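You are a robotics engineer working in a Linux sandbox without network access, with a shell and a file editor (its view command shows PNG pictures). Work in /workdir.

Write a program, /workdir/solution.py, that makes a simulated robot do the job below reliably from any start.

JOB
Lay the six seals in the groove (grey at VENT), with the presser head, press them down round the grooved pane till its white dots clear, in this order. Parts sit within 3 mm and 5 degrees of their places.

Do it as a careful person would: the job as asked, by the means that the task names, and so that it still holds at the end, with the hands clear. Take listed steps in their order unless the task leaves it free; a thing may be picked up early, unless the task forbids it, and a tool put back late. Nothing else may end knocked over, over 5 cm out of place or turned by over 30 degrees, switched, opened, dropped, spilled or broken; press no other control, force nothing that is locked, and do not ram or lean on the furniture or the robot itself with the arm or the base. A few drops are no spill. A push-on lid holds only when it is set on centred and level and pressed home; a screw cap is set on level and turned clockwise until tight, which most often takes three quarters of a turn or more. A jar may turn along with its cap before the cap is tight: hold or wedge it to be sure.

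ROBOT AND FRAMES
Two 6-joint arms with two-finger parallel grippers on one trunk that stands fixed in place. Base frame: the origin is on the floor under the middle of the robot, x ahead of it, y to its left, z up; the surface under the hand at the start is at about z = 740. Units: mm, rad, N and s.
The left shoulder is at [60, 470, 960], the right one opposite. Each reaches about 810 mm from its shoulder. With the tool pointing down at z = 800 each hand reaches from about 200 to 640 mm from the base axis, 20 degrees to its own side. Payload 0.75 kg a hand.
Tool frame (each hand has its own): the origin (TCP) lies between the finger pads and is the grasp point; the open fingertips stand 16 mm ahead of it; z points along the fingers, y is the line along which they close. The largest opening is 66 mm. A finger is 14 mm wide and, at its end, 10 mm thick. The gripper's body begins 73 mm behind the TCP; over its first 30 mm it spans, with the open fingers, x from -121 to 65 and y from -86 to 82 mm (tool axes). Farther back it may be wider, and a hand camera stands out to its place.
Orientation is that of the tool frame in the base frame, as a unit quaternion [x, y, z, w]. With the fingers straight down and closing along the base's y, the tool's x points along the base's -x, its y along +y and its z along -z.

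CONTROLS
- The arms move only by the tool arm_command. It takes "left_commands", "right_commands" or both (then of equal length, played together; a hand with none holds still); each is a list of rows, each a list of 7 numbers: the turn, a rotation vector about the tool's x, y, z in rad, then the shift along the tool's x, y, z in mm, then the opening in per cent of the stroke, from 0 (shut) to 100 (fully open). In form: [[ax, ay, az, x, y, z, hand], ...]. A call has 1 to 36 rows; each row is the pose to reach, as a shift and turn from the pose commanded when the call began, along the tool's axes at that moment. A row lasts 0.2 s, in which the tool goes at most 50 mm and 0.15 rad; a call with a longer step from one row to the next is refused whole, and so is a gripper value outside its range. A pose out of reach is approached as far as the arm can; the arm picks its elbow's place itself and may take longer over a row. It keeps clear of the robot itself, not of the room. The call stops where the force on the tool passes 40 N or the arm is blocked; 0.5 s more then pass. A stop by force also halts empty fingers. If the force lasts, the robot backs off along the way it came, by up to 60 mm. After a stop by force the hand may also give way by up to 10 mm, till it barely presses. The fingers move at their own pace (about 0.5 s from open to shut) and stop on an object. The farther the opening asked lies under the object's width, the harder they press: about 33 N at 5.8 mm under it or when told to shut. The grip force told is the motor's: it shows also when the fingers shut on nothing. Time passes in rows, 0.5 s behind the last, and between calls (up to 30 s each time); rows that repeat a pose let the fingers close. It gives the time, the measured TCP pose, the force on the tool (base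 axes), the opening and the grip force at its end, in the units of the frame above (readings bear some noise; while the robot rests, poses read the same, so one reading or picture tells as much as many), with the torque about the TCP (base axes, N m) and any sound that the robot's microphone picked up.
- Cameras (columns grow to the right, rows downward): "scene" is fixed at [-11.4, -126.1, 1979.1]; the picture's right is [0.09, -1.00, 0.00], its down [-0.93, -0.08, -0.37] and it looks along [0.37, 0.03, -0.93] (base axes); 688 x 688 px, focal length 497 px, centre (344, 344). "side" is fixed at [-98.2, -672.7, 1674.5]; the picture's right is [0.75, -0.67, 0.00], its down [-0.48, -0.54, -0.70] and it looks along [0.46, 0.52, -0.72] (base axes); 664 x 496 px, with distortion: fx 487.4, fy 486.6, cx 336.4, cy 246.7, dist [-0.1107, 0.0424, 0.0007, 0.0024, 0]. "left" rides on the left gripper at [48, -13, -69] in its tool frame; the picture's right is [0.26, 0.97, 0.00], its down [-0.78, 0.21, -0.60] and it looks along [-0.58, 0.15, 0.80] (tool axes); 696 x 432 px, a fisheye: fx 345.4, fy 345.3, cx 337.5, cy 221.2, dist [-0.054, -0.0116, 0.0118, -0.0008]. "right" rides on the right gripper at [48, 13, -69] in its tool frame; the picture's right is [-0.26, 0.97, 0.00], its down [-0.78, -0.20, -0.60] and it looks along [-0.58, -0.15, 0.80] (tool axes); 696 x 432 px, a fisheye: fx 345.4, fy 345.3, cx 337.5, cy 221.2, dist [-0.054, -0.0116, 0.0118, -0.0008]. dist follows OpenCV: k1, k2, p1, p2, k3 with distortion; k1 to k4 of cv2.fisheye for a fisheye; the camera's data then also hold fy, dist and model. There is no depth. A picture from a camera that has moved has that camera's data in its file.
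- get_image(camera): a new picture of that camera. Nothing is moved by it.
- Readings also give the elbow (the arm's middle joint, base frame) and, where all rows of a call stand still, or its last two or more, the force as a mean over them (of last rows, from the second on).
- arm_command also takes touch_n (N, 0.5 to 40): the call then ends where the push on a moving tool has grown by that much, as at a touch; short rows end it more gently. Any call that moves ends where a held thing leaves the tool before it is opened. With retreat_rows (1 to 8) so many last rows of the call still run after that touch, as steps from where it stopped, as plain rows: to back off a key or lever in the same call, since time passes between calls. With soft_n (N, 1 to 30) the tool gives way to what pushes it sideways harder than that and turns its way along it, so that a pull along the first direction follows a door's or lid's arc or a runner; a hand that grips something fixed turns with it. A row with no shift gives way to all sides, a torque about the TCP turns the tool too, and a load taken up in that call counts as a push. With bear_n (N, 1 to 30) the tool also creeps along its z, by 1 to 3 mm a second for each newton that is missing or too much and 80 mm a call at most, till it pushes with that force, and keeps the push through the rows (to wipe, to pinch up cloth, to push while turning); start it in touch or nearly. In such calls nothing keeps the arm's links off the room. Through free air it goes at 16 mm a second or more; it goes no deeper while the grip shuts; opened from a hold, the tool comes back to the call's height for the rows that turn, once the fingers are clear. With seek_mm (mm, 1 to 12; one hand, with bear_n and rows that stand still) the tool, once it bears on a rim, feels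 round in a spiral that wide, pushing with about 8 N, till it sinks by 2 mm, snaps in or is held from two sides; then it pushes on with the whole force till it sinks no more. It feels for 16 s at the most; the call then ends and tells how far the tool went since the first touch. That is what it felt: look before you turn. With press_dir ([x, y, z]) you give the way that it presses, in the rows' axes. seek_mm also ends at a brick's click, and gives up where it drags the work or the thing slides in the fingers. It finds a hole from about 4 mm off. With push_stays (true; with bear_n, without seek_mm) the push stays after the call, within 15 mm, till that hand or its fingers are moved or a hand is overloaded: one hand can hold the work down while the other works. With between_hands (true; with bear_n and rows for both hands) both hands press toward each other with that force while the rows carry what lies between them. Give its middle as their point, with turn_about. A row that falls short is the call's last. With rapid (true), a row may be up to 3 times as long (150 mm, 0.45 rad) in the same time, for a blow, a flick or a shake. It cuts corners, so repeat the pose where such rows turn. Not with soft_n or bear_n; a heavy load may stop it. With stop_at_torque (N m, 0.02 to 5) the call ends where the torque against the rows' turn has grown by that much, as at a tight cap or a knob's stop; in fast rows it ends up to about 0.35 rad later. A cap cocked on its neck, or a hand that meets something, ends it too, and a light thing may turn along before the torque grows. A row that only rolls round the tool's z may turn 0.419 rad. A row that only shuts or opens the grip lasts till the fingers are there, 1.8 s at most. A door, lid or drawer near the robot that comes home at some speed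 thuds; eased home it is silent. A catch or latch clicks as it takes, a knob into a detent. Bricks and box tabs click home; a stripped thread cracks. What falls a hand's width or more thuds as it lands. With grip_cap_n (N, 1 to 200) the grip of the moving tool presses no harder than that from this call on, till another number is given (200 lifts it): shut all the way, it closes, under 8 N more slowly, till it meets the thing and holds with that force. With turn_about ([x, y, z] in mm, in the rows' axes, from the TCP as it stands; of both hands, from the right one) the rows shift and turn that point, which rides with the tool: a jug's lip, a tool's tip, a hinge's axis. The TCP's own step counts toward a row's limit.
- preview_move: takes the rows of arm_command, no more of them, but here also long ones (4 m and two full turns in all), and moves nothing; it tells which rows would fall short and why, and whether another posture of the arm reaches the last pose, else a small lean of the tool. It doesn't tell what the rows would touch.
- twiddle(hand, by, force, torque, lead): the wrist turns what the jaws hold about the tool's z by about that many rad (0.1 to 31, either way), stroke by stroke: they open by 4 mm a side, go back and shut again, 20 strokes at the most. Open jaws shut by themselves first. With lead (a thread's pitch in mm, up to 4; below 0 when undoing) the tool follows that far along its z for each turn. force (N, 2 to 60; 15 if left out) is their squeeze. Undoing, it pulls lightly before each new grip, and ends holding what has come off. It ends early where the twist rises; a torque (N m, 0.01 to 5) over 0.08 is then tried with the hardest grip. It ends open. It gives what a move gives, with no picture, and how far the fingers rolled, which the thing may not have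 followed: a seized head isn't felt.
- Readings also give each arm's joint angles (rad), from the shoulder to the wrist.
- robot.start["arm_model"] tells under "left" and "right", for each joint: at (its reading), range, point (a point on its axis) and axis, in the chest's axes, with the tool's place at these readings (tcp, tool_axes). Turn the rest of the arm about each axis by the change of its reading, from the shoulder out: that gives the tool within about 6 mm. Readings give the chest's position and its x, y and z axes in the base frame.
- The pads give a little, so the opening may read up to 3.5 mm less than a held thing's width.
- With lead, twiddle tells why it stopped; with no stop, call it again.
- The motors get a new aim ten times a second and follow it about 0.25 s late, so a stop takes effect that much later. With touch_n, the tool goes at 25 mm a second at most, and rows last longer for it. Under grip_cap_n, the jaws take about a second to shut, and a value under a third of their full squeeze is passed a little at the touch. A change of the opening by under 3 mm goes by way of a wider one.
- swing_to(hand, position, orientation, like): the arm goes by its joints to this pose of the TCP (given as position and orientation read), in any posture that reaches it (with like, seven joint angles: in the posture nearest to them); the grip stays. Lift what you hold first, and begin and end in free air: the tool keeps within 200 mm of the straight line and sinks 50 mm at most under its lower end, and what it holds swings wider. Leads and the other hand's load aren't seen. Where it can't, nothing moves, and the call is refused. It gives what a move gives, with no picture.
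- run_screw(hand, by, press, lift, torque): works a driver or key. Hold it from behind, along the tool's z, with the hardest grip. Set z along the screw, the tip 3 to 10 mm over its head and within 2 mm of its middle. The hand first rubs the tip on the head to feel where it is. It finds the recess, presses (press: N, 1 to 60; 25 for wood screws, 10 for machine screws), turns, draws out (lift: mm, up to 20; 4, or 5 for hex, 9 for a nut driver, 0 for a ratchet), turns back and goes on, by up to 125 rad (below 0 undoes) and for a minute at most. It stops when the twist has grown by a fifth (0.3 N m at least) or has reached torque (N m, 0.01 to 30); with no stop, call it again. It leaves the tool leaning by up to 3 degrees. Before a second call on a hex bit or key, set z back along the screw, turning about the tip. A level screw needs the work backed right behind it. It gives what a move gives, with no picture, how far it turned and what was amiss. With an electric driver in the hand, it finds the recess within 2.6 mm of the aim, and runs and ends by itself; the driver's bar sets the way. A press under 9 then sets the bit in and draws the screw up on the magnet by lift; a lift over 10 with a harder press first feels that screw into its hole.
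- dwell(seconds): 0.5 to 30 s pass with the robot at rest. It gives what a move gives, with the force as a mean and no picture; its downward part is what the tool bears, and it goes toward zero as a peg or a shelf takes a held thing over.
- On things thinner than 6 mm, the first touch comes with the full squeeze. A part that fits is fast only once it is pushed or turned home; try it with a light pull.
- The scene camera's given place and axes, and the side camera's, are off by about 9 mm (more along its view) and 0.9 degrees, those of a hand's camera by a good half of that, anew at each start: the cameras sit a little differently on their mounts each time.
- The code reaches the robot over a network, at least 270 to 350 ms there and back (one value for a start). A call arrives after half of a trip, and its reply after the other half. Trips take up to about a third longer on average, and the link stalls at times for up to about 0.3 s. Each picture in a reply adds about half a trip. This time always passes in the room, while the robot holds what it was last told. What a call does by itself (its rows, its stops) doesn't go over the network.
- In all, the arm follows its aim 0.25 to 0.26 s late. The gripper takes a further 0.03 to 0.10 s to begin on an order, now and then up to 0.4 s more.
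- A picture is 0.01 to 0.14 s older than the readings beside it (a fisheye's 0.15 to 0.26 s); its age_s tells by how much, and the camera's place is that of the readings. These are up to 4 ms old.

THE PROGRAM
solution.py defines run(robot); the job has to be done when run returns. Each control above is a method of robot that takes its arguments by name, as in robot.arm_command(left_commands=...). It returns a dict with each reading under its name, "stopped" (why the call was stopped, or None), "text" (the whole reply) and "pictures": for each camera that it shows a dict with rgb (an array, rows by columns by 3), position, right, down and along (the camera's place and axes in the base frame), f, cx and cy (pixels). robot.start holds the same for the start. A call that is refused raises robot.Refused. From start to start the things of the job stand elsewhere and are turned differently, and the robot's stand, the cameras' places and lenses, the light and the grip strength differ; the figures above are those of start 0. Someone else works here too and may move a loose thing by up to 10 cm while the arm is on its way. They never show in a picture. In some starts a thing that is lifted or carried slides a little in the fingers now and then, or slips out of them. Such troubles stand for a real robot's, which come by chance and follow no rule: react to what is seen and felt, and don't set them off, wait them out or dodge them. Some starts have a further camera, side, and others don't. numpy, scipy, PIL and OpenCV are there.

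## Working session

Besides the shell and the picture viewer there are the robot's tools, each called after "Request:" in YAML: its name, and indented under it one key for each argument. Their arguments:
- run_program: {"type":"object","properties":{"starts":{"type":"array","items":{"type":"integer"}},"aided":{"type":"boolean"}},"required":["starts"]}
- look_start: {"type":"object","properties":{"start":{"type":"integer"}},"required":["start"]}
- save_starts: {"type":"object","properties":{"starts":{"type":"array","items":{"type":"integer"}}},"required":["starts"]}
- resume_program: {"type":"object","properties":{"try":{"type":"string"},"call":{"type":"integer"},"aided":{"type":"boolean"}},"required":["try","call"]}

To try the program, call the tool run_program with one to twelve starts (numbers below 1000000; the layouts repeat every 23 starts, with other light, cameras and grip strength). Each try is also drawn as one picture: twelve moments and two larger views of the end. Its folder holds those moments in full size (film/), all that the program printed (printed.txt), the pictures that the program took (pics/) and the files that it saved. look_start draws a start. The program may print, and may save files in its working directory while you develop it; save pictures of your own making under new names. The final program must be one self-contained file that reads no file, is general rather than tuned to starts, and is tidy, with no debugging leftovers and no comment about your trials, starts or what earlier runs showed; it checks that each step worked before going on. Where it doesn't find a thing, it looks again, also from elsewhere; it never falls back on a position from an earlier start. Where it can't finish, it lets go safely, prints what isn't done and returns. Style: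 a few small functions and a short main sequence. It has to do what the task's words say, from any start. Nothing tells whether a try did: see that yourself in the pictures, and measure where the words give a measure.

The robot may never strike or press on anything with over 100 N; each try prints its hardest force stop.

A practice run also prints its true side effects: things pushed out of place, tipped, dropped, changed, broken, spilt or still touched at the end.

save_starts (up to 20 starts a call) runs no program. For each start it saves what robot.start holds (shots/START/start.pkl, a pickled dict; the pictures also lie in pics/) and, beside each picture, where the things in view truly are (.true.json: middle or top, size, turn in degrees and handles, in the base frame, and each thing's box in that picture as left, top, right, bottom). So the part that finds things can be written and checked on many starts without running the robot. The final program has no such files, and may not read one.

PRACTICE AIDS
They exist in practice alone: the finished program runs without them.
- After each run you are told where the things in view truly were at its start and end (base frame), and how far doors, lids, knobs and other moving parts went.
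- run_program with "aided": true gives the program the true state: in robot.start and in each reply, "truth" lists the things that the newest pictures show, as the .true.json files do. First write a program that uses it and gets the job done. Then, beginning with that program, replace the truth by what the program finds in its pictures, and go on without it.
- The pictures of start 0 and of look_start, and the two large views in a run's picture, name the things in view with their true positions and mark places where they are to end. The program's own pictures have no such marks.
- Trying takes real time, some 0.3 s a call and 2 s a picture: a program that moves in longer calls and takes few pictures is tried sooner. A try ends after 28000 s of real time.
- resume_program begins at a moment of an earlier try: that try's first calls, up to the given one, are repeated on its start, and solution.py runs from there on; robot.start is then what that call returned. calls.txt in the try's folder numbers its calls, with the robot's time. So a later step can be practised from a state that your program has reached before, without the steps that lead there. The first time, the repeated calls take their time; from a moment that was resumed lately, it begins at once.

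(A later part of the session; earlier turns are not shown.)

```bash
cd /workdir; ls; ls src runs exp; wc -l src/*; cat src/a_head.py src/b_view.py
```

```text
cal1.pkl
cal1.py
cal2.pkl
cal2.py
cal3.pkl
cal3.py
cal4.py
camlib.py
exp
fing1.py
fing2.py
fing3.py
kin.py
lib.py
mont.py
pics
runs
seal1.py
shots
solution.py
src
start0
track.py
v
exp:
base.py
base2.py
e1.py
e2.py
e3.py

runs:
003_start13
004_start1
005_start11
005_start14
005_start16
006_start14

src:
a_head.py
b_view.py
c_shapes.py
d_arm.py
   78 src/a_head.py
   97 src/b_view.py
  106 src/c_shapes.py
  165 src/d_arm.py
  446 total
"""Lays six seals in the groove of a pane and presses them down with the presser head.

The fixed camera finds the things. Each hand's camera then measures them by fitting
their outlines, and the same fits calibrate the arms. Units: mm and rad. Poses are 4 x 4.
"""
import itertools

import cv2
import numpy as np
from scipy.ndimage import gaussian_filter1d
from scipy.optimize import least_squares
from scipy.spatial.transform import Rotation

DEG = np.pi / 180
PANE_TOP = 30.0                         # above the table
PANE_HALF = np.array([109.0, 164.0])
GROOVE_HALF = np.array([90.0, 145.0])   # of the groove's middle line
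GROOVE_WIDTH, GROOVE_DEPTH, BEND = 12.5, 4.0, 70.0
SEAL_HEIGHT = 15.5
HALF_LENGTH = {"corner": 74.0, "straight": 54.0, "vent": 54.0}
DISC_RADIUS, DISC_TOP, KNOB_RADIUS, KNOB_TOP = 28.0, 14.0, 15.0, 58.0
FINGERTIP = 16.0                        # ahead of the TCP
STROKE = 66.0
SIGNS = list(itertools.product((1, -1), repeat=2))
DOTS = np.array([[sx * x, sy * y, 0] for sx, sy in SIGNS
                 for x, y in ((75.5, 30.0), (71.5, 94.8), (31.9, 128.9))])


class Trouble(Exception):
    """A step did not work."""


# ---------------------------------------------------------------- poses

def pose(shift=(0, 0, 0), turn=(0, 0, 0)):
    T = np.eye(4)
    T[:3, :3] = cv2.Rodrigues(np.array(turn, float))[0]
    T[:3, 3] = shift
    return T


def flat(x, y, z, yaw):
    return pose((x, y, z), (0, 0, yaw))


def inv(T):
    return np.linalg.inv(T)


def apply(T, points):
    return np.asarray(points, float) @ T[:3, :3].T + T[:3, 3]


def turn_of(T):
    return Rotation.from_matrix(T[:3, :3]).as_rotvec()


def yaw_of(T):
    return np.arctan2(T[1, 0], T[0, 0])


def raised(T, height):
    return pose((0, 0, height)) @ T


def unit(v):
    return v / (np.linalg.norm(v, axis=-1, keepdims=True) + 1e-12)


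def difference(T, other):
    """The shift and the turn, in base axes, from other to T."""
    return np.r_[T[:3, 3] - other[:3, 3], turn_of(T[:3, :3] @ other[:3, :3].T)]


def angle_about(axis, a, b):
    return np.arctan2(axis @ np.cross(a, b), a @ b - (a @ axis) * (b @ axis))


# ---------------------------------------------------------------- pictures

class View:
    """A picture with its lens and the camera's pose."""

    def __init__(self, picture):
        self.rgb = cv2.GaussianBlur(picture["rgb"].astype(np.float32), (0, 0), 0.7)
        u, _, v = np.linalg.svd(np.array([picture[k] for k in ("right", "down", "along")]).T)
        self.camera = pose(picture["position"])
        self.camera[:3, :3] = u @ v
        self.focal = np.array([picture["f"], picture.get("fy", picture["f"])])
        self.centre = np.array([picture["cx"], picture["cy"]])
        self.model, self.dist = picture.get("model"), picture.get("dist")
        self.hidden = np.ones(self.rgb.shape[:2], np.uint8)
        self.hidden[2:-2, 2:-2] = 0
        if self.model == "fisheye":
            rows, cols = np.indices(self.hidden.shape)
            self.hidden[np.hypot(cols - self.centre[0], rows - self.centre[1]) > 0.95 * self.focal[0]] = 1

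    def project(self, points, frame=np.eye(4)):
        q = apply(inv(self.camera) @ frame, points)
        if self.model == "fisheye":
            r = np.hypot(q[..., 0], q[..., 1]) + 1e-9
            t = np.minimum(np.arctan2(r, q[..., 2]), 1.4)
            xy = q[..., :2] * (t * np.polyval([*self.dist[::-1], 1], t * t) / r)[..., None]
        else:
            xy = q[..., :2] / np.maximum(q[..., 2:], 1.0)
            if self.model == "radial":
                r2 = np.minimum((xy ** 2).sum(-1, keepdims=True), 2.0)
                xy = xy * (1 + self.dist[0] * r2 + self.dist[1] * r2 ** 2)
        return xy * self.focal + self.centre

    def sample(self, pixels):
        """Colours at a 2D array of pixel positions, and which of them are in plain sight."""
        at = pixels.astype(np.float32)
        hidden = cv2.remap(self.hidden, at, None, cv2.INTER_NEAREST, borderValue=1)
        return cv2.remap(self.rgb, at, None, cv2.INTER_LINEAR), hidden == 0

    def hide(self, pieces, frame, margin=3):
        """Marks what convex pieces of a body cover."""
        for piece in self.project(pieces, frame):
            hull = cv2.convexHull(np.round(piece).astype(np.int32))
            cv2.fillConvexPoly(self.hidden, hull, 1)
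            cv2.polylines(self.hidden, [hull], True, 1, 2 * margin)


def find_edges(view, frame, outline, reach):
    """Looks across each outline point for the step in colour that belongs to it."""
    points, tangents, outward, colour = outline
    at = view.project(points, frame)
    along = view.project(points + 0.1 * tangents, frame) - at
    out = view.project(points + 0.1 * outward, frame) - at
    normals = unit(along[:, ::-1] * [1, -1])
    scale = (normals * out).sum(1) / 0.1
    normals *= np.sign(scale)[:, None]
    span = np.maximum(reach * np.abs(scale), 2.0)
    steps = np.arange(-span.max() - 3, span.max() + 3, 0.5)
    rgb, seen = view.sample(at[:, None] + steps[None, :, None] * normals[:, None])
    drop = -2 * gaussian_filter1d((rgb * colour[:, None]).sum(2), 1.5, axis=1, order=1)
    seen = cv2.erode(seen.astype(np.uint8), np.ones((1, 7), np.uint8)) > 0
    score = drop * seen * np.maximum(1 - 0.5 * (steps / span[:, None]) ** 2, 0) * (abs(steps) < span[:, None])
    score[:, 1:-1] *= (drop[:, 1:-1] >= drop[:, :-2]) & (drop[:, 1:-1] >= drop[:, 2:])
    rows, best = np.arange(len(at)), np.clip(score.argmax(1), 1, len(steps) - 2)
    a, b, c = (drop[rows, best + k] for k in (-1, 0, 1))
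    offset = steps[best] + 0.25 * np.clip((a - c) / np.minimum(a - 2 * b + c, -1e-6), -1, 1)
    in_sight = seen[:, len(steps) // 2]
    return at + offset[:, None] * normals, normals, score[rows, best] > 2.5, in_sight


def fit(view, start, outline_of, doubt, reaches, pivot=np.eye(4)):
    """Fits a body's pose to the edges in a picture.

    doubt tells how far each of the six coordinates (about pivot) may differ from start.
    Gives the pose, the share of the outline in sight that matches, and its number of points.
    """
    doubt, x = np.array(doubt, float), np.zeros(6)

    def placed(x):
        return start @ pivot @ pose(x[:3], x[3:]) @ inv(pivot)

    for reach in reaches:
        outline = outline_of(inv(placed(x * doubt)) @ view.camera[:, 3])
        edges, normals, found, in_sight = find_edges(view, placed(x * doubt), outline, reach)

        def misses(x):
            gap = view.project(outline[0][found], placed(x * doubt)) - edges[found]
            return (gap * normals[found]).sum(1)

        for _ in range(6):
            r = misses(x)
            slope = np.array([misses(x + 1e-3 * e) - r for e in np.eye(6)]).T / 1e-3
            weight = 1 / (1 + (r / max(0.6, 0.5 * reach)) ** 2)
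            x = x - np.linalg.solve(slope.T * weight @ slope + np.eye(6), slope.T @ (weight * r) + x)
    matched = int((np.abs(misses(x)) < 1.0).sum())
    return placed(x * doubt), matched / max(in_sight.sum(), matched, 1), matched
```

```bash
cd /workdir; cat src/c_shapes.py src/d_arm.py
```

```text
# ---------------------------------------------------------------- shapes
# An outline is: points, tangents, outward directions, and a colour mix that is higher inside.

ORANGE, WHITE, DARK = np.array([1.0, 0, -1]), np.array([0, 0, 1.0]), np.array([-1.0, 0, 0])
GREY, BLUE = np.array([-1.5, 0, 0.7]), np.array([-1.0, 0, 0.6])
UP = np.array([0, 0, 1.0])
PROFILE = np.array([[5.2, 0], [6, 4.5], [6, 13], [5.3, 14.8], [3.5, SEAL_HEIGHT]])
PROFILE = np.vstack([PROFILE, PROFILE[::-1] * [-1, 1]])
# A finger on the tool's +y side, from its pad: three edges of its silhouette, and its hull.
FINGER_EDGES = np.array([[[3.0, 0, 16], [-3.0, 0, 16]], [[5.4, 3.0, 14], [11.1, 14.9, -14]],
                         [[-5.3, 0.1, 14], [-15.6, 3.0, -14]]])
FINGER_HULL = np.array([
    [[4.7, 0, 16], [5.1, 2.1, 16], [-4.6, 0, 16], [-4.6, 2, 16], [15.3, 5, -34], [15.3, 23.5, -34],
     [-38, 9.3, -75], [-20, 45, -75]],
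    [[16, 7, -32], [16, 35, -32], [24, 7, -41], [24, 35, -41], [24, 9, -60], [24, 45, -60],
     [-30, 10, -75], [-20, 70, -60]]])


def joined(parts):
    columns = zip(*(np.broadcast_arrays(*map(np.atleast_2d, part)) for part in parts))
    return [np.vstack(column) for column in columns]


def station(kind, s):
    """The frame s along a seal from its middle: x along it, y into its bend, z up from its foot."""
    bend = np.clip(s / BEND, -np.pi / 4, np.pi / 4) if kind == "corner" else 0.0
    return flat(BEND * np.sin(bend), BEND * (1 - np.cos(bend)), 0, bend) @ pose((s - BEND * bend, 0, 0))


STATIONS = {kind: np.array([station(kind, s) for s in np.linspace(-half, half, int(half / 1.5) + 1)])
            for kind, half in HALF_LENGTH.items()}


def make_slots():
    """The seals' places in the pane's frame, in the leaflet's order. VENT is at -x."""
    middle = GROOVE_HALF - BEND * (1 - np.sqrt(0.5))
    slots = [("corner", flat(*middle * (sx, sy), -GROOVE_DEPTH, np.arctan2(sx, -sy))) for sx, sy in SIGNS]
    return slots + [("straight", flat(GROOVE_HALF[0], 0, -GROOVE_DEPTH, np.pi / 2)),
                    ("vent", flat(-GROOVE_HALF[0], 0, -GROOVE_DEPTH, -np.pi / 2))]


SLOTS = make_slots()
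GROOVE = np.concatenate([slot @ STATIONS[kind][2:-2:2] for kind, slot in SLOTS])


def circle(count):
    angles = np.arange(count) * 2 * np.pi / count
    return np.c_[np.cos(angles), np.sin(angles), np.zeros(count)]


def pane_outline(eye=None):
    """The groove's two edges, the white dots and the white dividers."""
    middle, along, inward = GROOVE[:, :3, 3], GROOVE[:, :3, 0], GROOVE[:, :3, 1]
    parts = [(middle + side * GROOVE_WIDTH / 2 * inward, along, side * inward, ORANGE) for side in (1, -1)]
    parts += [(dot + 4.5 * circle(12), np.cross(UP, circle(12)), circle(12), WHITE) for dot in DOTS]
    for (kind, slot), end in itertools.product(SLOTS, (1, -1)):
        wall = slot @ station(kind, end * (HALF_LENGTH[kind] - 1))
        across = [[0, y, GROOVE_DEPTH - 0.4] for y in (-4.5, -1.5, 1.5, 4.5)]
        parts.append((apply(wall, across), wall[:3, 1], -end * wall[:3, 0], WHITE))
    return joined(parts)


def sections(kind):
    """The corners of a seal's cross-section at each of its stations."""
    return np.array([apply(frame, np.c_[np.zeros(len(PROFILE)), PROFILE]) for frame in STATIONS[kind]])


def seal_pieces(kind):
    rings = sections(kind)
    return np.concatenate([rings[:-1], rings[1:]], axis=1)


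def seal_outline(kind):
    """Gives the function that tells a seal's silhouette as seen from an eye."""
    frames, rings, colour = STATIONS[kind], sections(kind)[1:-1], GREY if kind == "vent" else DARK

    def outline(eye):
        along, rays = frames[1:-1, :3, 0], unit(rings - eye[:3])
        across = unit(np.cross(along, rays.mean(1)))
        spread = (rays * across[:, None]).sum(2)
        parts = [(rings[np.arange(len(rings)), (side * spread).argmax(1)], along, side * across, colour)
                 for side in (1, -1)]
        for end, frame in ((-1, frames[0]), (1, frames[-1])):
            if end * apply(inv(frame), eye[:3])[0] < 0:
                top = apply(frame, [[0, y, SEAL_HEIGHT] for y in np.linspace(-3, 3, 7)])
            else:
                top = apply(frame, [[0, y, 4.5] for y in np.linspace(-4, 4, 7)])
            parts.append((top, frame[:3, 1], end * frame[:3, 0], colour))
        return joined(parts)

    return outline


def finger_outline(gap):
    parts = []
    for side in (1, -1):
        for (a, b), outward in zip((FINGER_EDGES + [0, gap / 2, 0]) * [1, side, 1], (-1, 1, -1)):
            points = np.linspace(a, b, 4 + int(np.linalg.norm(b - a) / 3))
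            parts.append((points, unit(b - a), [0, outward * side, max(outward, 0)], DARK))
    return lambda eye: joined(parts)


def finger_pieces(gap):
    return np.concatenate([(FINGER_HULL + [0, gap / 2, 0]) * [1, side, 1] for side in (1, -1)])


# ---------------------------------------------------------------- arms

class Arm:
    """One arm: its kinematics, the errors of its readings, and moves that allow for friction."""

    JOINTS = [0, 1, 3, 4, 5, 6]

    def __init__(self, robot, side):
        self.robot, self.side = robot, side
        model, chest = robot.start["arm_model"][side], np.array(robot.start["chest position"])
        self.at, self.range = (np.array(model[key])[self.JOINTS] for key in ("at", "range"))
        self.points = np.array(model["point"])[self.JOINTS] + chest
        self.axes = unit(np.array(model["axis"])[self.JOINTS])
        self.home = pose(model["tcp"] + chest, Rotation.from_matrix(np.transpose(model["tool_axes"])).as_rotvec())
        self.shoulder = self.points[1]
        self.told_mount = inv(self.home) @ View(robot.start["pictures"][side]).camera
        self.mount = self.told_mount          # of the camera, from the fingers
        self.errors = np.zeros(12)            # of the six joints' zeros and of the hand's seat
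        self.lag = np.array([[-4, -25, -7, -12, -10, -7], [4, 11, 10, 12, 1, 7]]) / 1000
        self.opening = STROKE
        self.read(robot.start)
        self.aim = self.forward(self.joints)

    def links(self, q):
        frames = [np.eye(4)]
        for point, axis, angle in zip(self.points, self.axes, q - self.at):
            turn = pose(turn=axis * angle)
            turn[:3, 3] = point - turn[:3, :3] @ point
            frames.append(frames[-1] @ turn)
        return frames

    def forward(self, q):
        return self.links(q)[-1] @ self.home

    def jacobian(self, q, point):
        frames = np.array(self.links(q)[:6])
        axes = np.einsum("nij,nj->ni", frames[:, :3, :3], self.axes)
        pivots = np.einsum("nij,nj->ni", frames[:, :3, :3], self.points) + frames[:, :3, 3]
        return np.vstack([np.cross(axes, point - pivots).T, axes.T])

    def refine(self, q, T):
        for _ in range(3):
            now = self.forward(q)
            q = q + np.linalg.solve(self.jacobian(q, now[:3, 3]), difference(T, now))
        return q

    def inverse(self, T):
        """Joint angles, elbow up, that bring the read tool pose near T, or None."""
        upper, fore = self.points[2] - self.shoulder, self.points[4] - self.points[2]
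        a, b = np.linalg.norm(upper), np.linalg.norm(fore)
        reach = apply(T @ inv(self.home), self.points[4]) - self.shoulder
        c = np.linalg.norm(reach)
        if not abs(a - b) + 1 < c < a + b:
            return None
        side = self.axes[1]
        q = self.at.copy()
        q[0] += angle_about(self.axes[0], upper + fore, reach)
        q[1] += angle_about(side, upper, UP) + np.arccos(reach[2] / c) - np.arccos((a * a + c * c - b * b) / (2 * a * c))
        q[2] += np.arccos((c * c - a * a - b * b) / (2 * a * b)) - angle_about(side, upper, fore)
        rest = self.links(q)[3][:3, :3].T @ T[:3, :3]
        q[3] += angle_about(self.axes[3], self.home[:3, 2], rest[:, 2])
        q[4] += np.arccos(unit(fore) @ rest[:, 2]) - np.arccos(unit(fore) @ self.home[:3, 2])
        frame = self.links(q)[5][:3, :3]
        q[5] += angle_about(self.axes[5], self.home[:3, 0], frame.T @ T[:3, 0])
        q[5] = (q[5] + np.pi) % (2 * np.pi) - np.pi
        return q

    def hand(self, q=None, errors=None):
        """Where the fingers truly are at these readings."""
        errors = self.errors if errors is None else errors
        return self.forward((self.joints if q is None else q) + errors[:6]) @ pose(errors[6:9], errors[9:])

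    def joints_for(self, hand, exact=False):
        tool = hand @ inv(pose(self.errors[6:9], self.errors[9:]))
        q = self.inverse(tool)
        if q is None:
            return None
        return (self.refine(q, tool) if exact else q) - self.errors[:6]

    def strain(self, hand):
        """0 for an easy pose, growing toward the joints' ends, infinite beyond them."""
        q = self.joints_for(hand)
        if q is None:
            return np.inf
        room = min((q - self.range[:, 0]).min(), (self.range[:, 1] - q).min(), q[2] - 0.45, q[4] - 0.2, 1.5 - abs(q[3]))
        return np.inf if room < 0.025 else max(0.0, 1 - room / 0.2)

    def read(self, reply):
        q = np.array(reply[self.side + "_joint angles"])[self.JOINTS]
        tcp = self.forward(q)[:3, 3]
        self.joints = q + np.linalg.pinv(self.jacobian(q, tcp)[:3]) @ (reply[self.side + "_position"] - tcp)
        self.gap = reply[self.side + "_gripper_width"]
        self.force = np.array(reply[self.side + "_wrist_force"])

    def play(self, tools, **options):
        """Sends tool poses as rows."""
        for first in range(0, len(tools), 18):
            steps = [inv(self.aim) @ T for T in tools[first:first + 18]]
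            rows = [[*map(float, turn_of(T)), *map(float, T[:3, 3]), 100 * self.opening / STROKE] for T in steps]
            reply = self.robot.arm_command(**{self.side + "_commands": rows}, **options)
            self.read(reply)
            self.aim = self.aim @ steps[-1]
            if reply["stopped"]:
                self.aim = self.forward(self.joints)
                raise Trouble(reply["stopped"])

    def drive(self, goal, pace=40.0, learn=True):
        """Goes to joint angles, leading each joint by what its friction holds back."""
        start, aimed = self.joints, self.refine(self.joints, self.aim)
        way = goal - start
        lead = np.where(np.abs(way) < 0.0007, aimed - start, np.where(way > 0, self.lag[1], self.lag[0]))
        path = [self.forward(start + u * way + lead) for u in np.linspace(0, 1, 9)]
        steps = np.array([difference(b, a) for a, b in zip(path, path[1:])])
        size = 8 * max(np.linalg.norm(steps[:, :3], axis=1).max() / pace, np.linalg.norm(steps[:, 3:], axis=1).max() / 0.11)
        count = int(1.5 * size) + 1
        tools = []
        for u in np.arange(1, count + 1) / count:
            u = u * u * (3 - 2 * u)
            T = self.forward(start + u * way + lead)
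            T[2, 3] = (1 - u) * path[0][2, 3] + u * path[-1][2, 3]
            tools.append(T)
        self.play(tools)
        if learn:
            moved = (self.joints - start) * np.sign(way) > 0.002
            rows = (way > 0).astype(int)[moved]
            self.lag[rows, moved] += 0.5 * (goal - self.joints)[moved]

    def move(self, hand, pace=40.0, learn=True):
        q = self.joints_for(hand, exact=True)
        if q is None or (q < self.range[:, 0]).any() or (q > self.range[:, 1]).any():
            raise Trouble(f"a pose is beyond the {self.side} arm's reach")
        self.drive(q, pace, learn)

    def nudge(self, target, body, learn=True):
        """A short move of a held body to target that spares the stickiest joints."""
        now = self.hand() @ body
        weight = 1 / np.array([0.15, 0.15, 0.3, 0.5 * DEG, 0.5 * DEG, 0.12 * DEG])
        slope = self.jacobian(self.joints + self.errors[:6], now[:3, 3]) * weight[:, None]
        spare = np.diag(1 / np.array([0.02, 0.05, 0.05, 0.004, 0.03, 0.02]) ** 2)
        way = np.linalg.solve(slope.T @ slope + spare, slope.T @ (weight * difference(target, now)))
        self.drive(self.joints + way, 6.0, learn)

    def fingers(self, opening):
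        self.opening = opening
        self.play([self.aim] * 3)

    def look(self):
        """A picture from the hand, placed where the camera is thought to be, with the fingers masked."""
        view = View(self.robot.get_image(camera=self.side)["pictures"][self.side])
        self.joints = self.refine(self.joints, view.camera @ inv(self.told_mount))
        view.camera = self.hand() @ self.mount
        view.hide(finger_pieces(self.gap), self.hand())
        return view

    def park(self):
        """Folds the arm away beside its shoulder, out of the cameras' sight."""
        bearing = np.sign(self.shoulder[1]) * 115 * DEG
        rest = flat(*self.shoulder[:2], self.shoulder[2] + 30, bearing) @ pose((290, 0, 0), (0, np.pi, 0))
        if np.linalg.norm(self.forward(self.joints)[:3, 3] - rest[:3, 3]) > 40:
            self.drive(self.inverse(rest), learn=False)
            self.read(self.robot.swing_to(hand=self.side, position=rest[:3, 3].tolist(),
                                          orientation=Rotation.from_matrix(rest[:3, :3]).as_quat().tolist()))
            self.aim = rest
```

```bash
cd /workdir; cat lib.py mont.py track.py; cat shots/0/pics/000_scene.true.json | head -c 5000
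```

```text
import pickle,glob,sys,os
for _f in sorted(glob.glob('/workdir/src/[a-y]_*.py')): exec(compile(open(_f).read(),_f,'exec'))
np.set_printoptions(precision=2, suppress=True, linewidth=200)
from mont import mont
def oldpics(run):
    out=[]
    for e in pickle.load(open(run+'/log.pkl','rb')):
        if e['kind']=='pic':
            v=View(e['reply']['pictures'][e['cam']]); v.e=e; v.raw=e['reply']['pictures'][e['cam']]['rgb']; out.append(v)
    return out
def draw(v,items,s=2,gamma=0.7,hid=True):
    im=(255*(np.clip(v.raw,0,255)/255.)**gamma).astype(np.uint8)[:,:,::-1].copy()
    if hid: im[v.hidden>0]=im[v.hidden>0]//2+np.array([60,0,60],np.uint8)
    im=cv2.resize(im,None,fx=s,fy=s,interpolation=cv2.INTER_CUBIC)
    for T,ol in items:
        P=ol(inv(T)@v.camera[:,3])[0]
        for p in v.project(P,T): cv2.circle(im,tuple(np.round(((p+.5)*s-.5)*16).astype(int).tolist()),20,(0,0,255),-1,cv2.LINE_AA,4)
    return im
def tool(r,side):
    T=np.eye(4);T[:3,:3]=Rotation.from_quat(r[side+'_orientation']).as_matrix();T[:3,3]=r[side+'_position'];return T
class Fake:
    def __init__(s,k): s.start=pickle.load(open('/workdir/shots/%d/start.pkl'%k,'rb'))
def truth(k): return json.load(open('/workdir/shots/%d/pics/000_scene.true.json'%k))['things']
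import json,time
import sys,cv2,numpy as np,glob,os
def mont(files,out,cols=2,scale=1.0,gamma=1.0):
    ims=[]
    for f in files:
        im=cv2.imread(f) if isinstance(f,str) else f
        if gamma!=1: im=(255*(im/255.)**gamma).astype(np.uint8)
        im=cv2.resize(im,None,fx=scale,fy=scale,interpolation=cv2.INTER_CUBIC if scale>1 else cv2.INTER_AREA)
        if isinstance(f,str): cv2.putText(im,os.path.basename(f)[:-4],(5,18),0,0.6,(0,0,255),2)
        ims.append(im)
    H=max(i.shape[0] for i in ims); W=max(i.shape[1] for i in ims)
    ims=[cv2.copyMakeBorder(i,0,H-i.shape[0],0,W-i.shape[1],0) for i in ims]
    while len(ims)%cols: ims.append(np.zeros_like(ims[0]))
    cv2.imwrite(out,np.vstack([np.hstack(ims[i:i+cols]) for i in range(0,len(ims),cols)]))
if __name__=='__main__':
    mont(sys.argv[5:],sys.argv[1],int(sys.argv[2]),float(sys.argv[3]),float(sys.argv[4]))
from camlib import *
from scipy.ndimage import map_coordinates, gaussian_filter1d
G0=dict(hx=90.,hy=145.,rc=70.,w=6.5,zg=-3.,tick=55.,tw=1.75,zt=0.,dr=5.,d1x=76.,d1y=30.,d2x=71.5,d2y=96.,d3x=31.,d3y=130.)
def ring(g,n=(10,12,3)):
    P=[];N=[]
    a,b=g['hx']-g['rc'],g['hy']-g['rc']
    for sx in(1,-1):
        for sy in(1,-1):
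            for t in (np.arange(n[0])+.5)/n[0]: P.append([sx*g['hx'],sy*t*b]);N.append([sx,0])
            for t in (np.arange(n[1])+.5)/n[1]*np.pi/2:
                c,s=np.cos(t),np.sin(t);P.append([sx*(a+g['rc']*c),sy*(b+g['rc']*s)]);N.append([sx*c,sy*s])
            for t in (np.arange(n[2])+.5)/n[2]: P.append([sx*t*a,sy*g['hy']]);N.append([0,sy])
    return np.array(P),np.array(N,float)
def model(g):
    P,N=ring(g); out=[]
    def add(P,N,z,k):
        P=np.atleast_2d(P);N=np.broadcast_to(N,P.shape); out.append(np.c_[P,np.full(len(P),z),N,np.zeros(len(P)),np.full(len(P),k)])
    add(P+g['w']*N,N,g['zg'],0); add(P-g['w']*N,-N,g['zg'],0)
    t=np.arange(10)*np.pi/5; C=np.c_[np.cos(t),np.sin(t)]
    for sx in(1,-1):
        for sy in(1,-1):
            for k in '123': add([sx*g['d%sx'%k],sy*g['d%sy'%k]]+g['dr']*C,C,0,1)
            for s in(1,-1):
                for o in(-3,0,3): add([sx*(g['hx']+o),sy*g['tick']+s*g['tw']],[0,s],g['zt'],2)
            for o in(-3,0,3): add([sx*g['tw'],sy*(g['hy']+o)],[sx,0],g['zt'],2)
    M=np.vstack(out); return M[:,:3],M[:,3:6],M[:,6].astype(int)
def feats(rgb):
    f=cv2.GaussianBlur(rgb.astype(np.float32),(0,0),0.7)
    return f
def measure(cam,f,P,N,K,p,R,reach):
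    s=np.linspace(-reach-1.5,reach+1.5,int((2*reach+3)/0.25)+1)
    uv=cam.proj(P[:,None]+s[None,:,None]*N[:,None],p,R).astype(np.float32)
    c=cv2.remap(f,uv[...,0],uv[...,1],cv2.INTER_LINEAR)
    v=np.where((K==0)[:,None],c[...,0]-c[...,2],c[...,2])
    g=-gaussian_filter1d(v,2,axis=1,order=1)*4
    dark=c[...,0]<0.45*np.percentile(f[...,0],75)
    dark=cv2.dilate(dark.astype(np.uint8),np.ones((1,13),np.uint8))>0
    g[dark]=0; g[:,:6]=0; g[:,-6:]=0
    i=np.clip(g.argmax(1),1,len(s)-2); r=np.arange(len(P)); a,b,d=g[r,i-1],g[r,i],g[r,i+1]
    off=s[i]+0.25*0.5*(a-d)/np.minimum(a-2*b+d,-1e-6)
    ok=(b>7)&(a>0)&(d>0)
    q=cam.proj(P+off[:,None]*N,p,R)
    return q,ok
def resid(cam,P,N,q,p,R):
    T=np.cross(N,[0,0,1.]); a=cam.proj(P,p,R); t=cam.proj(P+0.2*T,p,R)-a
    n=np.c_[-t[:,1],t[:,0]]; n/=np.linalg.norm(n,axis=1)[:,None]
    return ((a-q)*n).sum(1)
def upd(p,R,x): return p+x[:3],Rot.from_rotvec(x[3:]).as_matrix()@R
def track(cam,p,R,g=G0,reaches=(8,8,5,3,2,1.5)):
    P,N,K=model(g); f=feats(cam.rgb); p0,R0=p,R; x=np.zeros(6)
    for reach in reaches:
        q,ok=measure(cam,f,P,N,K,p,R,reach)
        if reach>5: ok&=K==0
        fun=lambda x:np.r_[resid(cam,P[ok],N[ok],q[ok],*upd(p0,R0,x)),x[:3]/20,x[3:]/0.1]
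        x=least_squares(fun,x,loss='soft_l1' if reach>4 else 'cauchy',f_scale=max(0.5,reach/4),x_scale=[1,1,1,.01,.01,.01]).x
        p,R=upd(p0,R0,x)
    r=resid(cam,P[ok],N[ok],q[ok],p,R)
    return p,R,q,ok,r
def coarse(cam,p,R,g=G0):
    res=2.;xs=np.arange(-140,140.1,res);ys=np.arange(-196,196.1,res)
    X=np.stack([*np.meshgrid(xs,ys,indexing='ij'),np.zeros((len(xs),len(ys)))],-1)
    uv=cam.proj(X,p,R).astype(np.float32); c=cv2.remap(feats(cam.rgb),uv[...,0],uv[...,1],cv2.INTER_LINEAR)
    o=c[...,0]-c[...,2]; o=np.clip(cv2.morphologyEx(o,cv2.MORPH_TOPHAT,np.ones((11,11),np.uint8))-25,0,40)
    P,N=ring(g);best=(-1,)
    d=np.stack(np.meshgrid(np.arange(-36,37,2),np.arange(-36,37,2)),-1).reshape(-1,2)
    for a in np.radians([-6,-3,0,3,6]):
        Q=P@np.array([[np.cos(a),np.sin(a)],[-np.sin(a),np.cos(a)]])
        I=np.round((Q[None]+d[:,None]+[140,196])/res).astype(int)
        sc=o[np.clip(I[...,0],0,len(xs)-1),np.clip(I[...,1],0,len(ys)-1)].sum(1);k=sc.argmax()
        if sc[k]>best[0]: best=(sc[k],a,d[k])
    Rz=Rot.from_euler('z',-best[1]).as_matrix()
    return Rz@(p-np.r_[best[2],0]),Rz@R
{"time_s": 0.0, "things": [{"name": "corner seal", "centre": [556.0, 27.0, 748.0], "size": [135.0, 44.0, 16.0], "yaw": 130.0, "tilt": 0, "foot_top_z": [740.0, 755.0], "box": [291, 294, 332, 324]}, {"name": "corner seal", "centre": [505.0, 501.0, 748.0], "size": [135.0, 44.0, 16.0], "yaw": 41.0, "tilt": 0, "foot_top_z": [740.0, 755.0], "box": [129, 299, 157, 331]}, {"name": "corner seal", "centre": [365.0, 410.0, 748.0], "size": [135.0, 44.0, 16.0], "yaw": 9.0, "tilt": 0, "foot_top_z": [740.0, 755.0], "box": [151, 342, 170, 391]}, {"name": "corner seal", "centre": [391.0, 53.0, 748.0], "size": [135.0, 44.0, 16.0], "yaw": 145.0, "tilt": 0, "foot_top_z": [740.0, 755.0], "box":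 [276, 346, 311, 385]}, {"name": "straight seal", "centre": [358.0, -142.0, 748.0], "size": [108.0, 12.0, 16.0], "yaw": 15.0, "tilt": 0, "foot_top_z": [740.0, 755.0], "box": [365, 366, 378, 408]}, {"name": "vent seal", "centre": [450.0, 635.0, 748.0], "size": [108.0, 12.0, 16.0], "yaw": -10.0, "tilt": 0, "foot_top_z": [740.0, 755.0], "box": [74, 310, 98, 348]}, {"name": "presser head", "centre": [539.0, -106.0, 769.0], "size": [56.0, 56.0, 58.0], "yaw": -65.0, "tilt": 0, "foot_top_z": [740.0, 798.0], "box": [353, 309, 373, 332]}, {"name": "grooved pane", "centre": [449.0, 260.0, 766.0], "size": [328.0, 218.0, 9.0], "yaw": -90.0, "tilt": 0, "foot_top_z": [761.0, 770.0], "box": [157, 299, 285, 381]}, {"name": "seal leaflet", "centre": [797.0, 260.0, 873.0], "size": [420.0, 193.0, 265.0], "yaw": -90.0, "tilt": 0, "foot_top_z": [740.0, 1005.0], "box": [146, 146, 320, 266]}]}
```

View /workdir/start0/pics/000_scene.png

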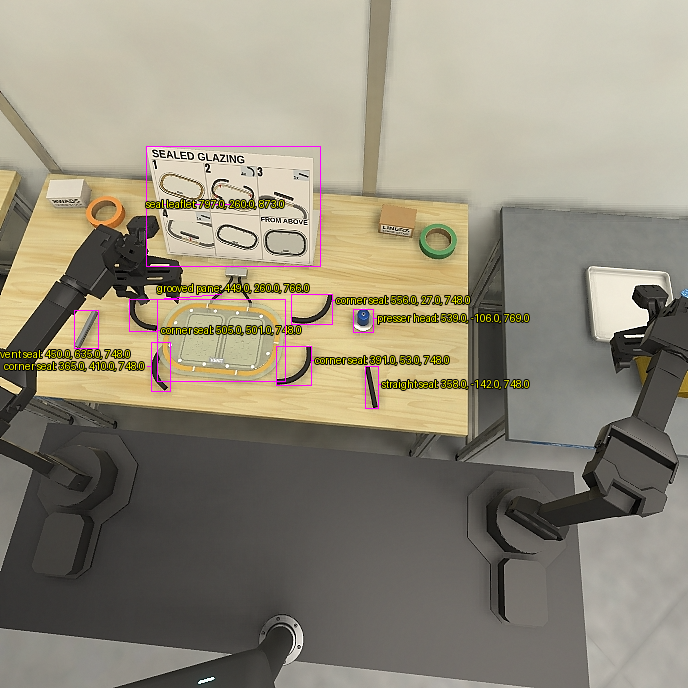

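```bash
cd /workdir; cat exp/base2.py exp/e3.py; ls runs/006_start14 runs/006_start14/pics | head -70; ls runs/004_start1/pics runs/005_start11/pics
```

```text
import numpy as np
from scipy.spatial.transform import Rotation as Rot
J=[0,1,3,4,5,6]
class Kin:
    def __init__(s,start,side):
        m=start['arm_model'][side]
        s.at=np.array(m['at'])[J]; s.lim=np.array(m['range'])[J]
        s.pt=np.array(m['point'])[J]+[0,0,960.]; s.ax=np.array(m['axis'])[J]; s.ax/=np.linalg.norm(s.ax,axis=1)[:,None]
        s.tcp=np.array(m['tcp'])+[0,0,960.]; u,_,v=np.linalg.svd(np.array(m['tool_axes']).T); s.R0=u@v
    def fk(s,q,jac=False):
        R=np.eye(3); t=np.zeros(3); P=[];A=[]
        for i in range(6):
            P.append(R@s.pt[i]+t); A.append(R@s.ax[i])
            Ri=Rot.from_rotvec(s.ax[i]*(q[i]-s.at[i])).as_matrix()
            t=t+R@(s.pt[i]-Ri@s.pt[i]); R=R@Ri
        p=R@s.tcp+t
        if jac:
            P=np.array(P);A=np.array(A)
            return p,R@s.R0,np.vstack([np.cross(A,p-P).T,A.T])
        return p,R@s.R0
    def ik(s,p,R,q):
        q=np.array(q,float)
        for _ in range(30):
            p0,R0,Jm=s.fk(q,True)
            e=np.r_[p-p0,Rot.from_matrix(R@R0.T).as_rotvec()]
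            d=np.linalg.solve(Jm,e); q+=d/max(1,np.abs(d).max()/0.3)
            if np.abs(d).max()<1e-6: break
        return q
import pickle, time, cv2
np.set_printoptions(precision=1, suppress=True, linewidth=200)
LOG=[]; OUT=open('out.txt','w')
def say(*a): print(*a,file=OUT,flush=True)
def down(yaw_deg, pitch=0):
    return Rot.from_euler('z',yaw_deg,degrees=True).as_matrix()@Rot.from_euler('y',-pitch,degrees=True).as_matrix()@np.diag([-1.,1,-1])
class Arm:
    def __init__(s,robot,side,dq=np.zeros(6)):
        s.r=robot; s.side=side; s.last=robot.start; s.grip=100.; s.K=Kin(robot.start,side); s.dq=dq
        s.cp,s.cR=s.read(); s.qc=s.q()
        s.hi=np.array([4,11,10,10,2,8])/1000.; s.lo=np.array([-4,-24,-7,-10,-10,-8])/1000.
    def read(s):
        return np.array(s.last[s.side+'_position'],float),Rot.from_quat(s.last[s.side+'_orientation']).as_matrix()
    def q(s):
        q=np.array(s.last[s.side+'_joint angles'])[J]
        p,R,Jm=s.K.fk(q,True)
        return q+np.linalg.pinv(Jm[:3])@(s.read()[0]-p)
    def pose(s): return s.K.fk(s.q()+s.dq)
    def go(s,p,R=None,grip=None,step=40,hold=0,tag='',q6=None,learn=True,**kw):
        p=np.array(p,float); R=s.R if R is None else R; s.R=R
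        if grip is not None: s.grip=grip
        q0=s.q(); seed=q0+s.dq
        if q6 is not None: seed[5]=q6
        q1=s.K.ik(p,R,seed)-s.dq; q1[5]=(q1[5]+np.pi)%(2*np.pi)-np.pi
        d=q1-q0; now=s.qc-q0
        lag=np.where(d>0.001,s.hi,np.where(d<-0.001,s.lo,now))
        p0,R0=s.K.fk(q0)
        n=int(max(2,np.ceil(1.6*np.linalg.norm(s.K.fk(q1)[0]-p0)/step),np.ceil(1.6*np.abs(d).sum()/0.14)))
        t=np.arange(1,n+1)/n; t=t*t*(3-2*t); t=np.r_[t,[1]*hold]
        for k in range(0,len(t),20):
            rows=[]
            for u in t[k:k+20]:
                s.qc=q0+u*d+lag; pc,Rc=s.K.fk(s.qc)
                rows.append([*map(float,Rot.from_matrix(s.cR.T@Rc).as_rotvec()),*map(float,s.cR.T@(pc-s.cp)),s.grip])
            s.last=s.r.arm_command(**{s.side+'_commands':rows},**kw); s.cp,s.cR=pc,Rc
        q=s.q(); now=s.qc-q; moved=q-q0
        if learn:
            s.hi=np.where((moved>0.002)&(d>0),0.5*(s.hi+now),s.hi); s.lo=np.where((moved<-0.002)&(d<0),0.5*(s.lo+now),s.lo)
        mp,mR=s.pose()
        say(tag,s.side[0],s.last['t'],p,'err',mp-p,np.degrees(Rot.from_matrix(mR@R.T).as_rotvec()),'lag',np.round(now*1000).astype(int),'F',s.last[s.side+'_wrist_force'],'w',s.last[s.side+'_gripper_width'],s.last[s.side+'_finger_force'],s.last['stopped'] or '')
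        LOG.append(dict(kind='move',tag=tag,side=s.side,cp=p,cR=R,reply=s.last))
        return s.last
    def fingers(s,grip,n=4):
        s.grip=grip; s.last=s.r.arm_command(**{s.side+'_commands':[[0,0,0,0,0,0,grip]]*n})
        say('fingers',grip,s.last[s.side+'_gripper_width'],s.last[s.side+'_finger_force'],s.pose()[0],s.last['stopped'] or '')
    def pic(s,cam=None,tag=''):
        r=s.r.get_image(camera=cam or s.side)
        LOG.append(dict(kind='pic',tag=tag,side=s.side,cam=cam or s.side,cp=s.cp,cR=s.cR,reply=r,move=s.last))
        return r
def save():
    pickle.dump(LOG,open('log.pkl','wb'))
def show(r,name):
    say('  TRUTH',[(t['centre'],t['yaw'],t['tilt'],t['foot_top_z']) for t in r['truth'] if t['name']==name])
def run(robot):
    L=Arm(robot,'left',np.radians([1.6,0.72,-1.14,-4.81,1.87,1.88])); R=Arm(robot,'right')
    try:
        L.go([420,331,900],down(0)); 
        for g in (100,70,40,18,0,100):
            L.fingers(g); L.pic(tag='fingers')
        R.go([400,-250,850],down(0))
        for g in (100,70,40,18,0,100):
            R.fingers(g); R.pic(tag='fingers')
        # vent seal 367,634 yaw 116
        c=np.array([367,634,0.]); u=np.array([np.cos(np.radians(-64)),np.sin(np.radians(-64)),0])
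        L.go(c+[0,0,850],down(-64)); L.pic(tag='vent')
        L.go(c+[0,0,780],down(26,25)); L.pic(tag='vent')
        L.go(c+[0,0,790],down(-64,0))
        L.go(c-60*u+[0,0,775],down(-64,30)); L.pic(tag='vent')
        L.go(c-14*u+[0,0,800],down(-64)); L.pic(tag='vent')
        for z in (775,768,764,761,758,755,752,749,746):
            L.go(c-14*u+[0,0,z],step=8,tag='touch',learn=z>765)
        L.pic(tag='touch')
        L.go(c-14*u+[0,0,780]); L.go(c-14*u+[0,0,763],step=8); L.pic(tag='pre')
        L.fingers(0); show(L.pic(tag='held'),'vent seal')
        L.go(c-14*u+[0,0,850]); show(L.pic(tag='held'),'vent seal')
        t=np.array([449-90,331+14,0.])
        L.go(t+[0,0,850],down(-90)); show(L.pic(tag='held'),'vent seal')
        L.go(t+[0,0,810]); show(L.pic(tag='held'),'vent seal')
        L.go(t+[0,0,800],step=8); L.go(t+[0,0,797],step=8); show(L.pic(tag='held'),'vent seal')
        for z in (793,790,787,784,781): L.go(t+[0,0,z],step=8,learn=False); show(L.pic(tag='held'),'vent seal')
        L.fingers(50); show(L.pic(tag='rel'),'vent seal')
        L.go(t+[0,0,830],grip=100); show(L.pic(tag='rel'),'vent seal')
        t0=L.last['t']; p,Rm=L.read()
        r=robot.swing_to(hand='left',position=list(p+[0,0,50]),orientation=list(Rot.from_matrix(Rm).as_quat()))
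        say(r['t']-t0,np.array(r['left_position'])-p,r['left_joint angles'],L.last['left_joint angles'],r['text'][-300:])
    finally:
        save()
runs/006_start14:
calls.txt
film
film.png
log.pkl
out.txt
pics
printed.txt
solution.py

runs/006_start14/pics:
000_left.json
000_left.png
000_right.json
000_right.png
000_scene.json
000_scene.png
000_side.json
000_side.png
003_left.json
003_left.png
006_left.json
006_left.png
008_left.json
008_left.png
010_left.json
010_left.png
013_left.json
013_left.png
015_left.json
015_left.png
020_right.json
020_right.png
023_right.json
023_right.png
025_right.json
025_right.png
027_right.json
027_right.png
030_right.json
030_right.png
032_right.json
032_right.png
037_left.json
037_left.png
041_left.json
041_left.png
048_left.json
048_left.png
052_left.json
052_left.png
064_left.json
064_left.png
068_left.json
068_left.png
070_left.json
070_left.png
073_left.json
073_left.png
075_left.json
075_left.png
078_left.json
078_left.png
081_left.json
081_left.png
083_left.json
083_left.png
086_left.json
086_left.png
088_left.json
runs/004_start1/pics:
000_left.json
000_left.png
000_right.json
000_right.png
000_scene.json
000_scene.png
000_side.json
000_side.png
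002_left.json
002_left.png
004_left.json
004_left.png
007_left.json
007_left.png
009_left.json
009_left.png
012_left.json
012_left.png
014_left.json
014_left.png
016_left.json
016_left.png
019_left.json
019_left.png
023_left.json
023_left.png
025_left.json
025_left.png
028_left.json
028_left.png
032_right.json
032_right.png
034_right.json
034_right.png
035_scene.json
035_scene.png

runs/005_start11/pics:
000_left.json
000_left.png
000_right.json
000_right.png
000_scene.json
000_scene.png
000_side.json
000_side.png
002_left.json
002_left.png
004_left.json
004_left.png
007_left.json
007_left.png
009_left.json
009_left.png
012_left.json
012_left.png
014_left.json
014_left.png
017_left.json
017_left.png
019_left.json
019_left.png
021_left.json
021_left.png
024_left.json
024_left.png
026_left.json
026_left.png
028_left.json
028_left.png
031_left.json
031_left.png
035_left.json
035_left.png
037_left.json
037_left.png
041_left.json
041_left.png
044_left.json
044_left.png
046_left.json
046_left.png
048_left.json
048_left.png
052_left.json
052_left.png
055_left.json
055_left.png
064_left.json
064_left.png
067_left.json
067_left.png
071_left.json
071_left.png
074_left.json
074_left.png
078_left.json
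078_left.png
081_left.json
081_left.png
085_left.json
085_left.png
088_left.json
088_left.png
091_left.json
091_left.png
095_left.json
095_left.png
098_left.json
098_left.png
102_left.json
102_left.png
105_left.json
105_left.png
109_left.json
109_left.png
112_left.json
112_left.png
115_left.json
115_left.png
119_left.json
119_left.png
122_left.json
122_left.png
125_left.json
125_left.png
129_left.json
129_left.png
132_left.json
132_left.png
135_left.json
135_left.png
139_left.json
139_left.png
142_left.json
142_left.png
145_left.json
145_left.png
149_left.json
149_left.png
152_left.json
152_left.png
155_left.json
155_left.png
159_left.json
159_left.png
162_left.json
162_left.png
165_left.json
165_left.png
168_left.json
168_left.png
172_left.json
172_left.png
175_left.json
175_left.png
178_left.json
178_left.png
181_left.json
181_left.png
```

```bash
cd /workdir; python mont.py v/a.png 2 1.4 1 runs/004_start1/pics/032_right.png runs/004_start1/pics/034_right.png runs/004_start1/pics/002_left.png runs/004_start1/pics/004_left.png; python -c "
import cv2
im=cv2.imread('shots/0/pics/000_scene.png')
print(im.shape)
import pickle
s=pickle.load(open('shots/0/start.pkl','rb'))
print(s.keys())
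r=s['pictures']['scene']['rgb'][140:275,140:330,::-1]
cv2.imwrite('v/b.png',cv2.resize(r,None,fx=6,fy=6,interpolation=cv2.INTER_CUBIC))
"
```

```text
(688, 688, 3)
dict_keys(['stopped', 'text', 't', 'left_position', 'left_orientation', 'left_wrist_force', 'left_torque', 'left_gripper_width', 'left_finger_force', 'left_joint angles', 'left_elbow', 'right_position', 'right_orientation', 'right_wrist_force', 'right_torque', 'right_gripper_width', 'right_finger_force', 'right_joint angles', 'right_elbow', 'chest position', 'chest axes', 'pictures', 'arm_model'])
```

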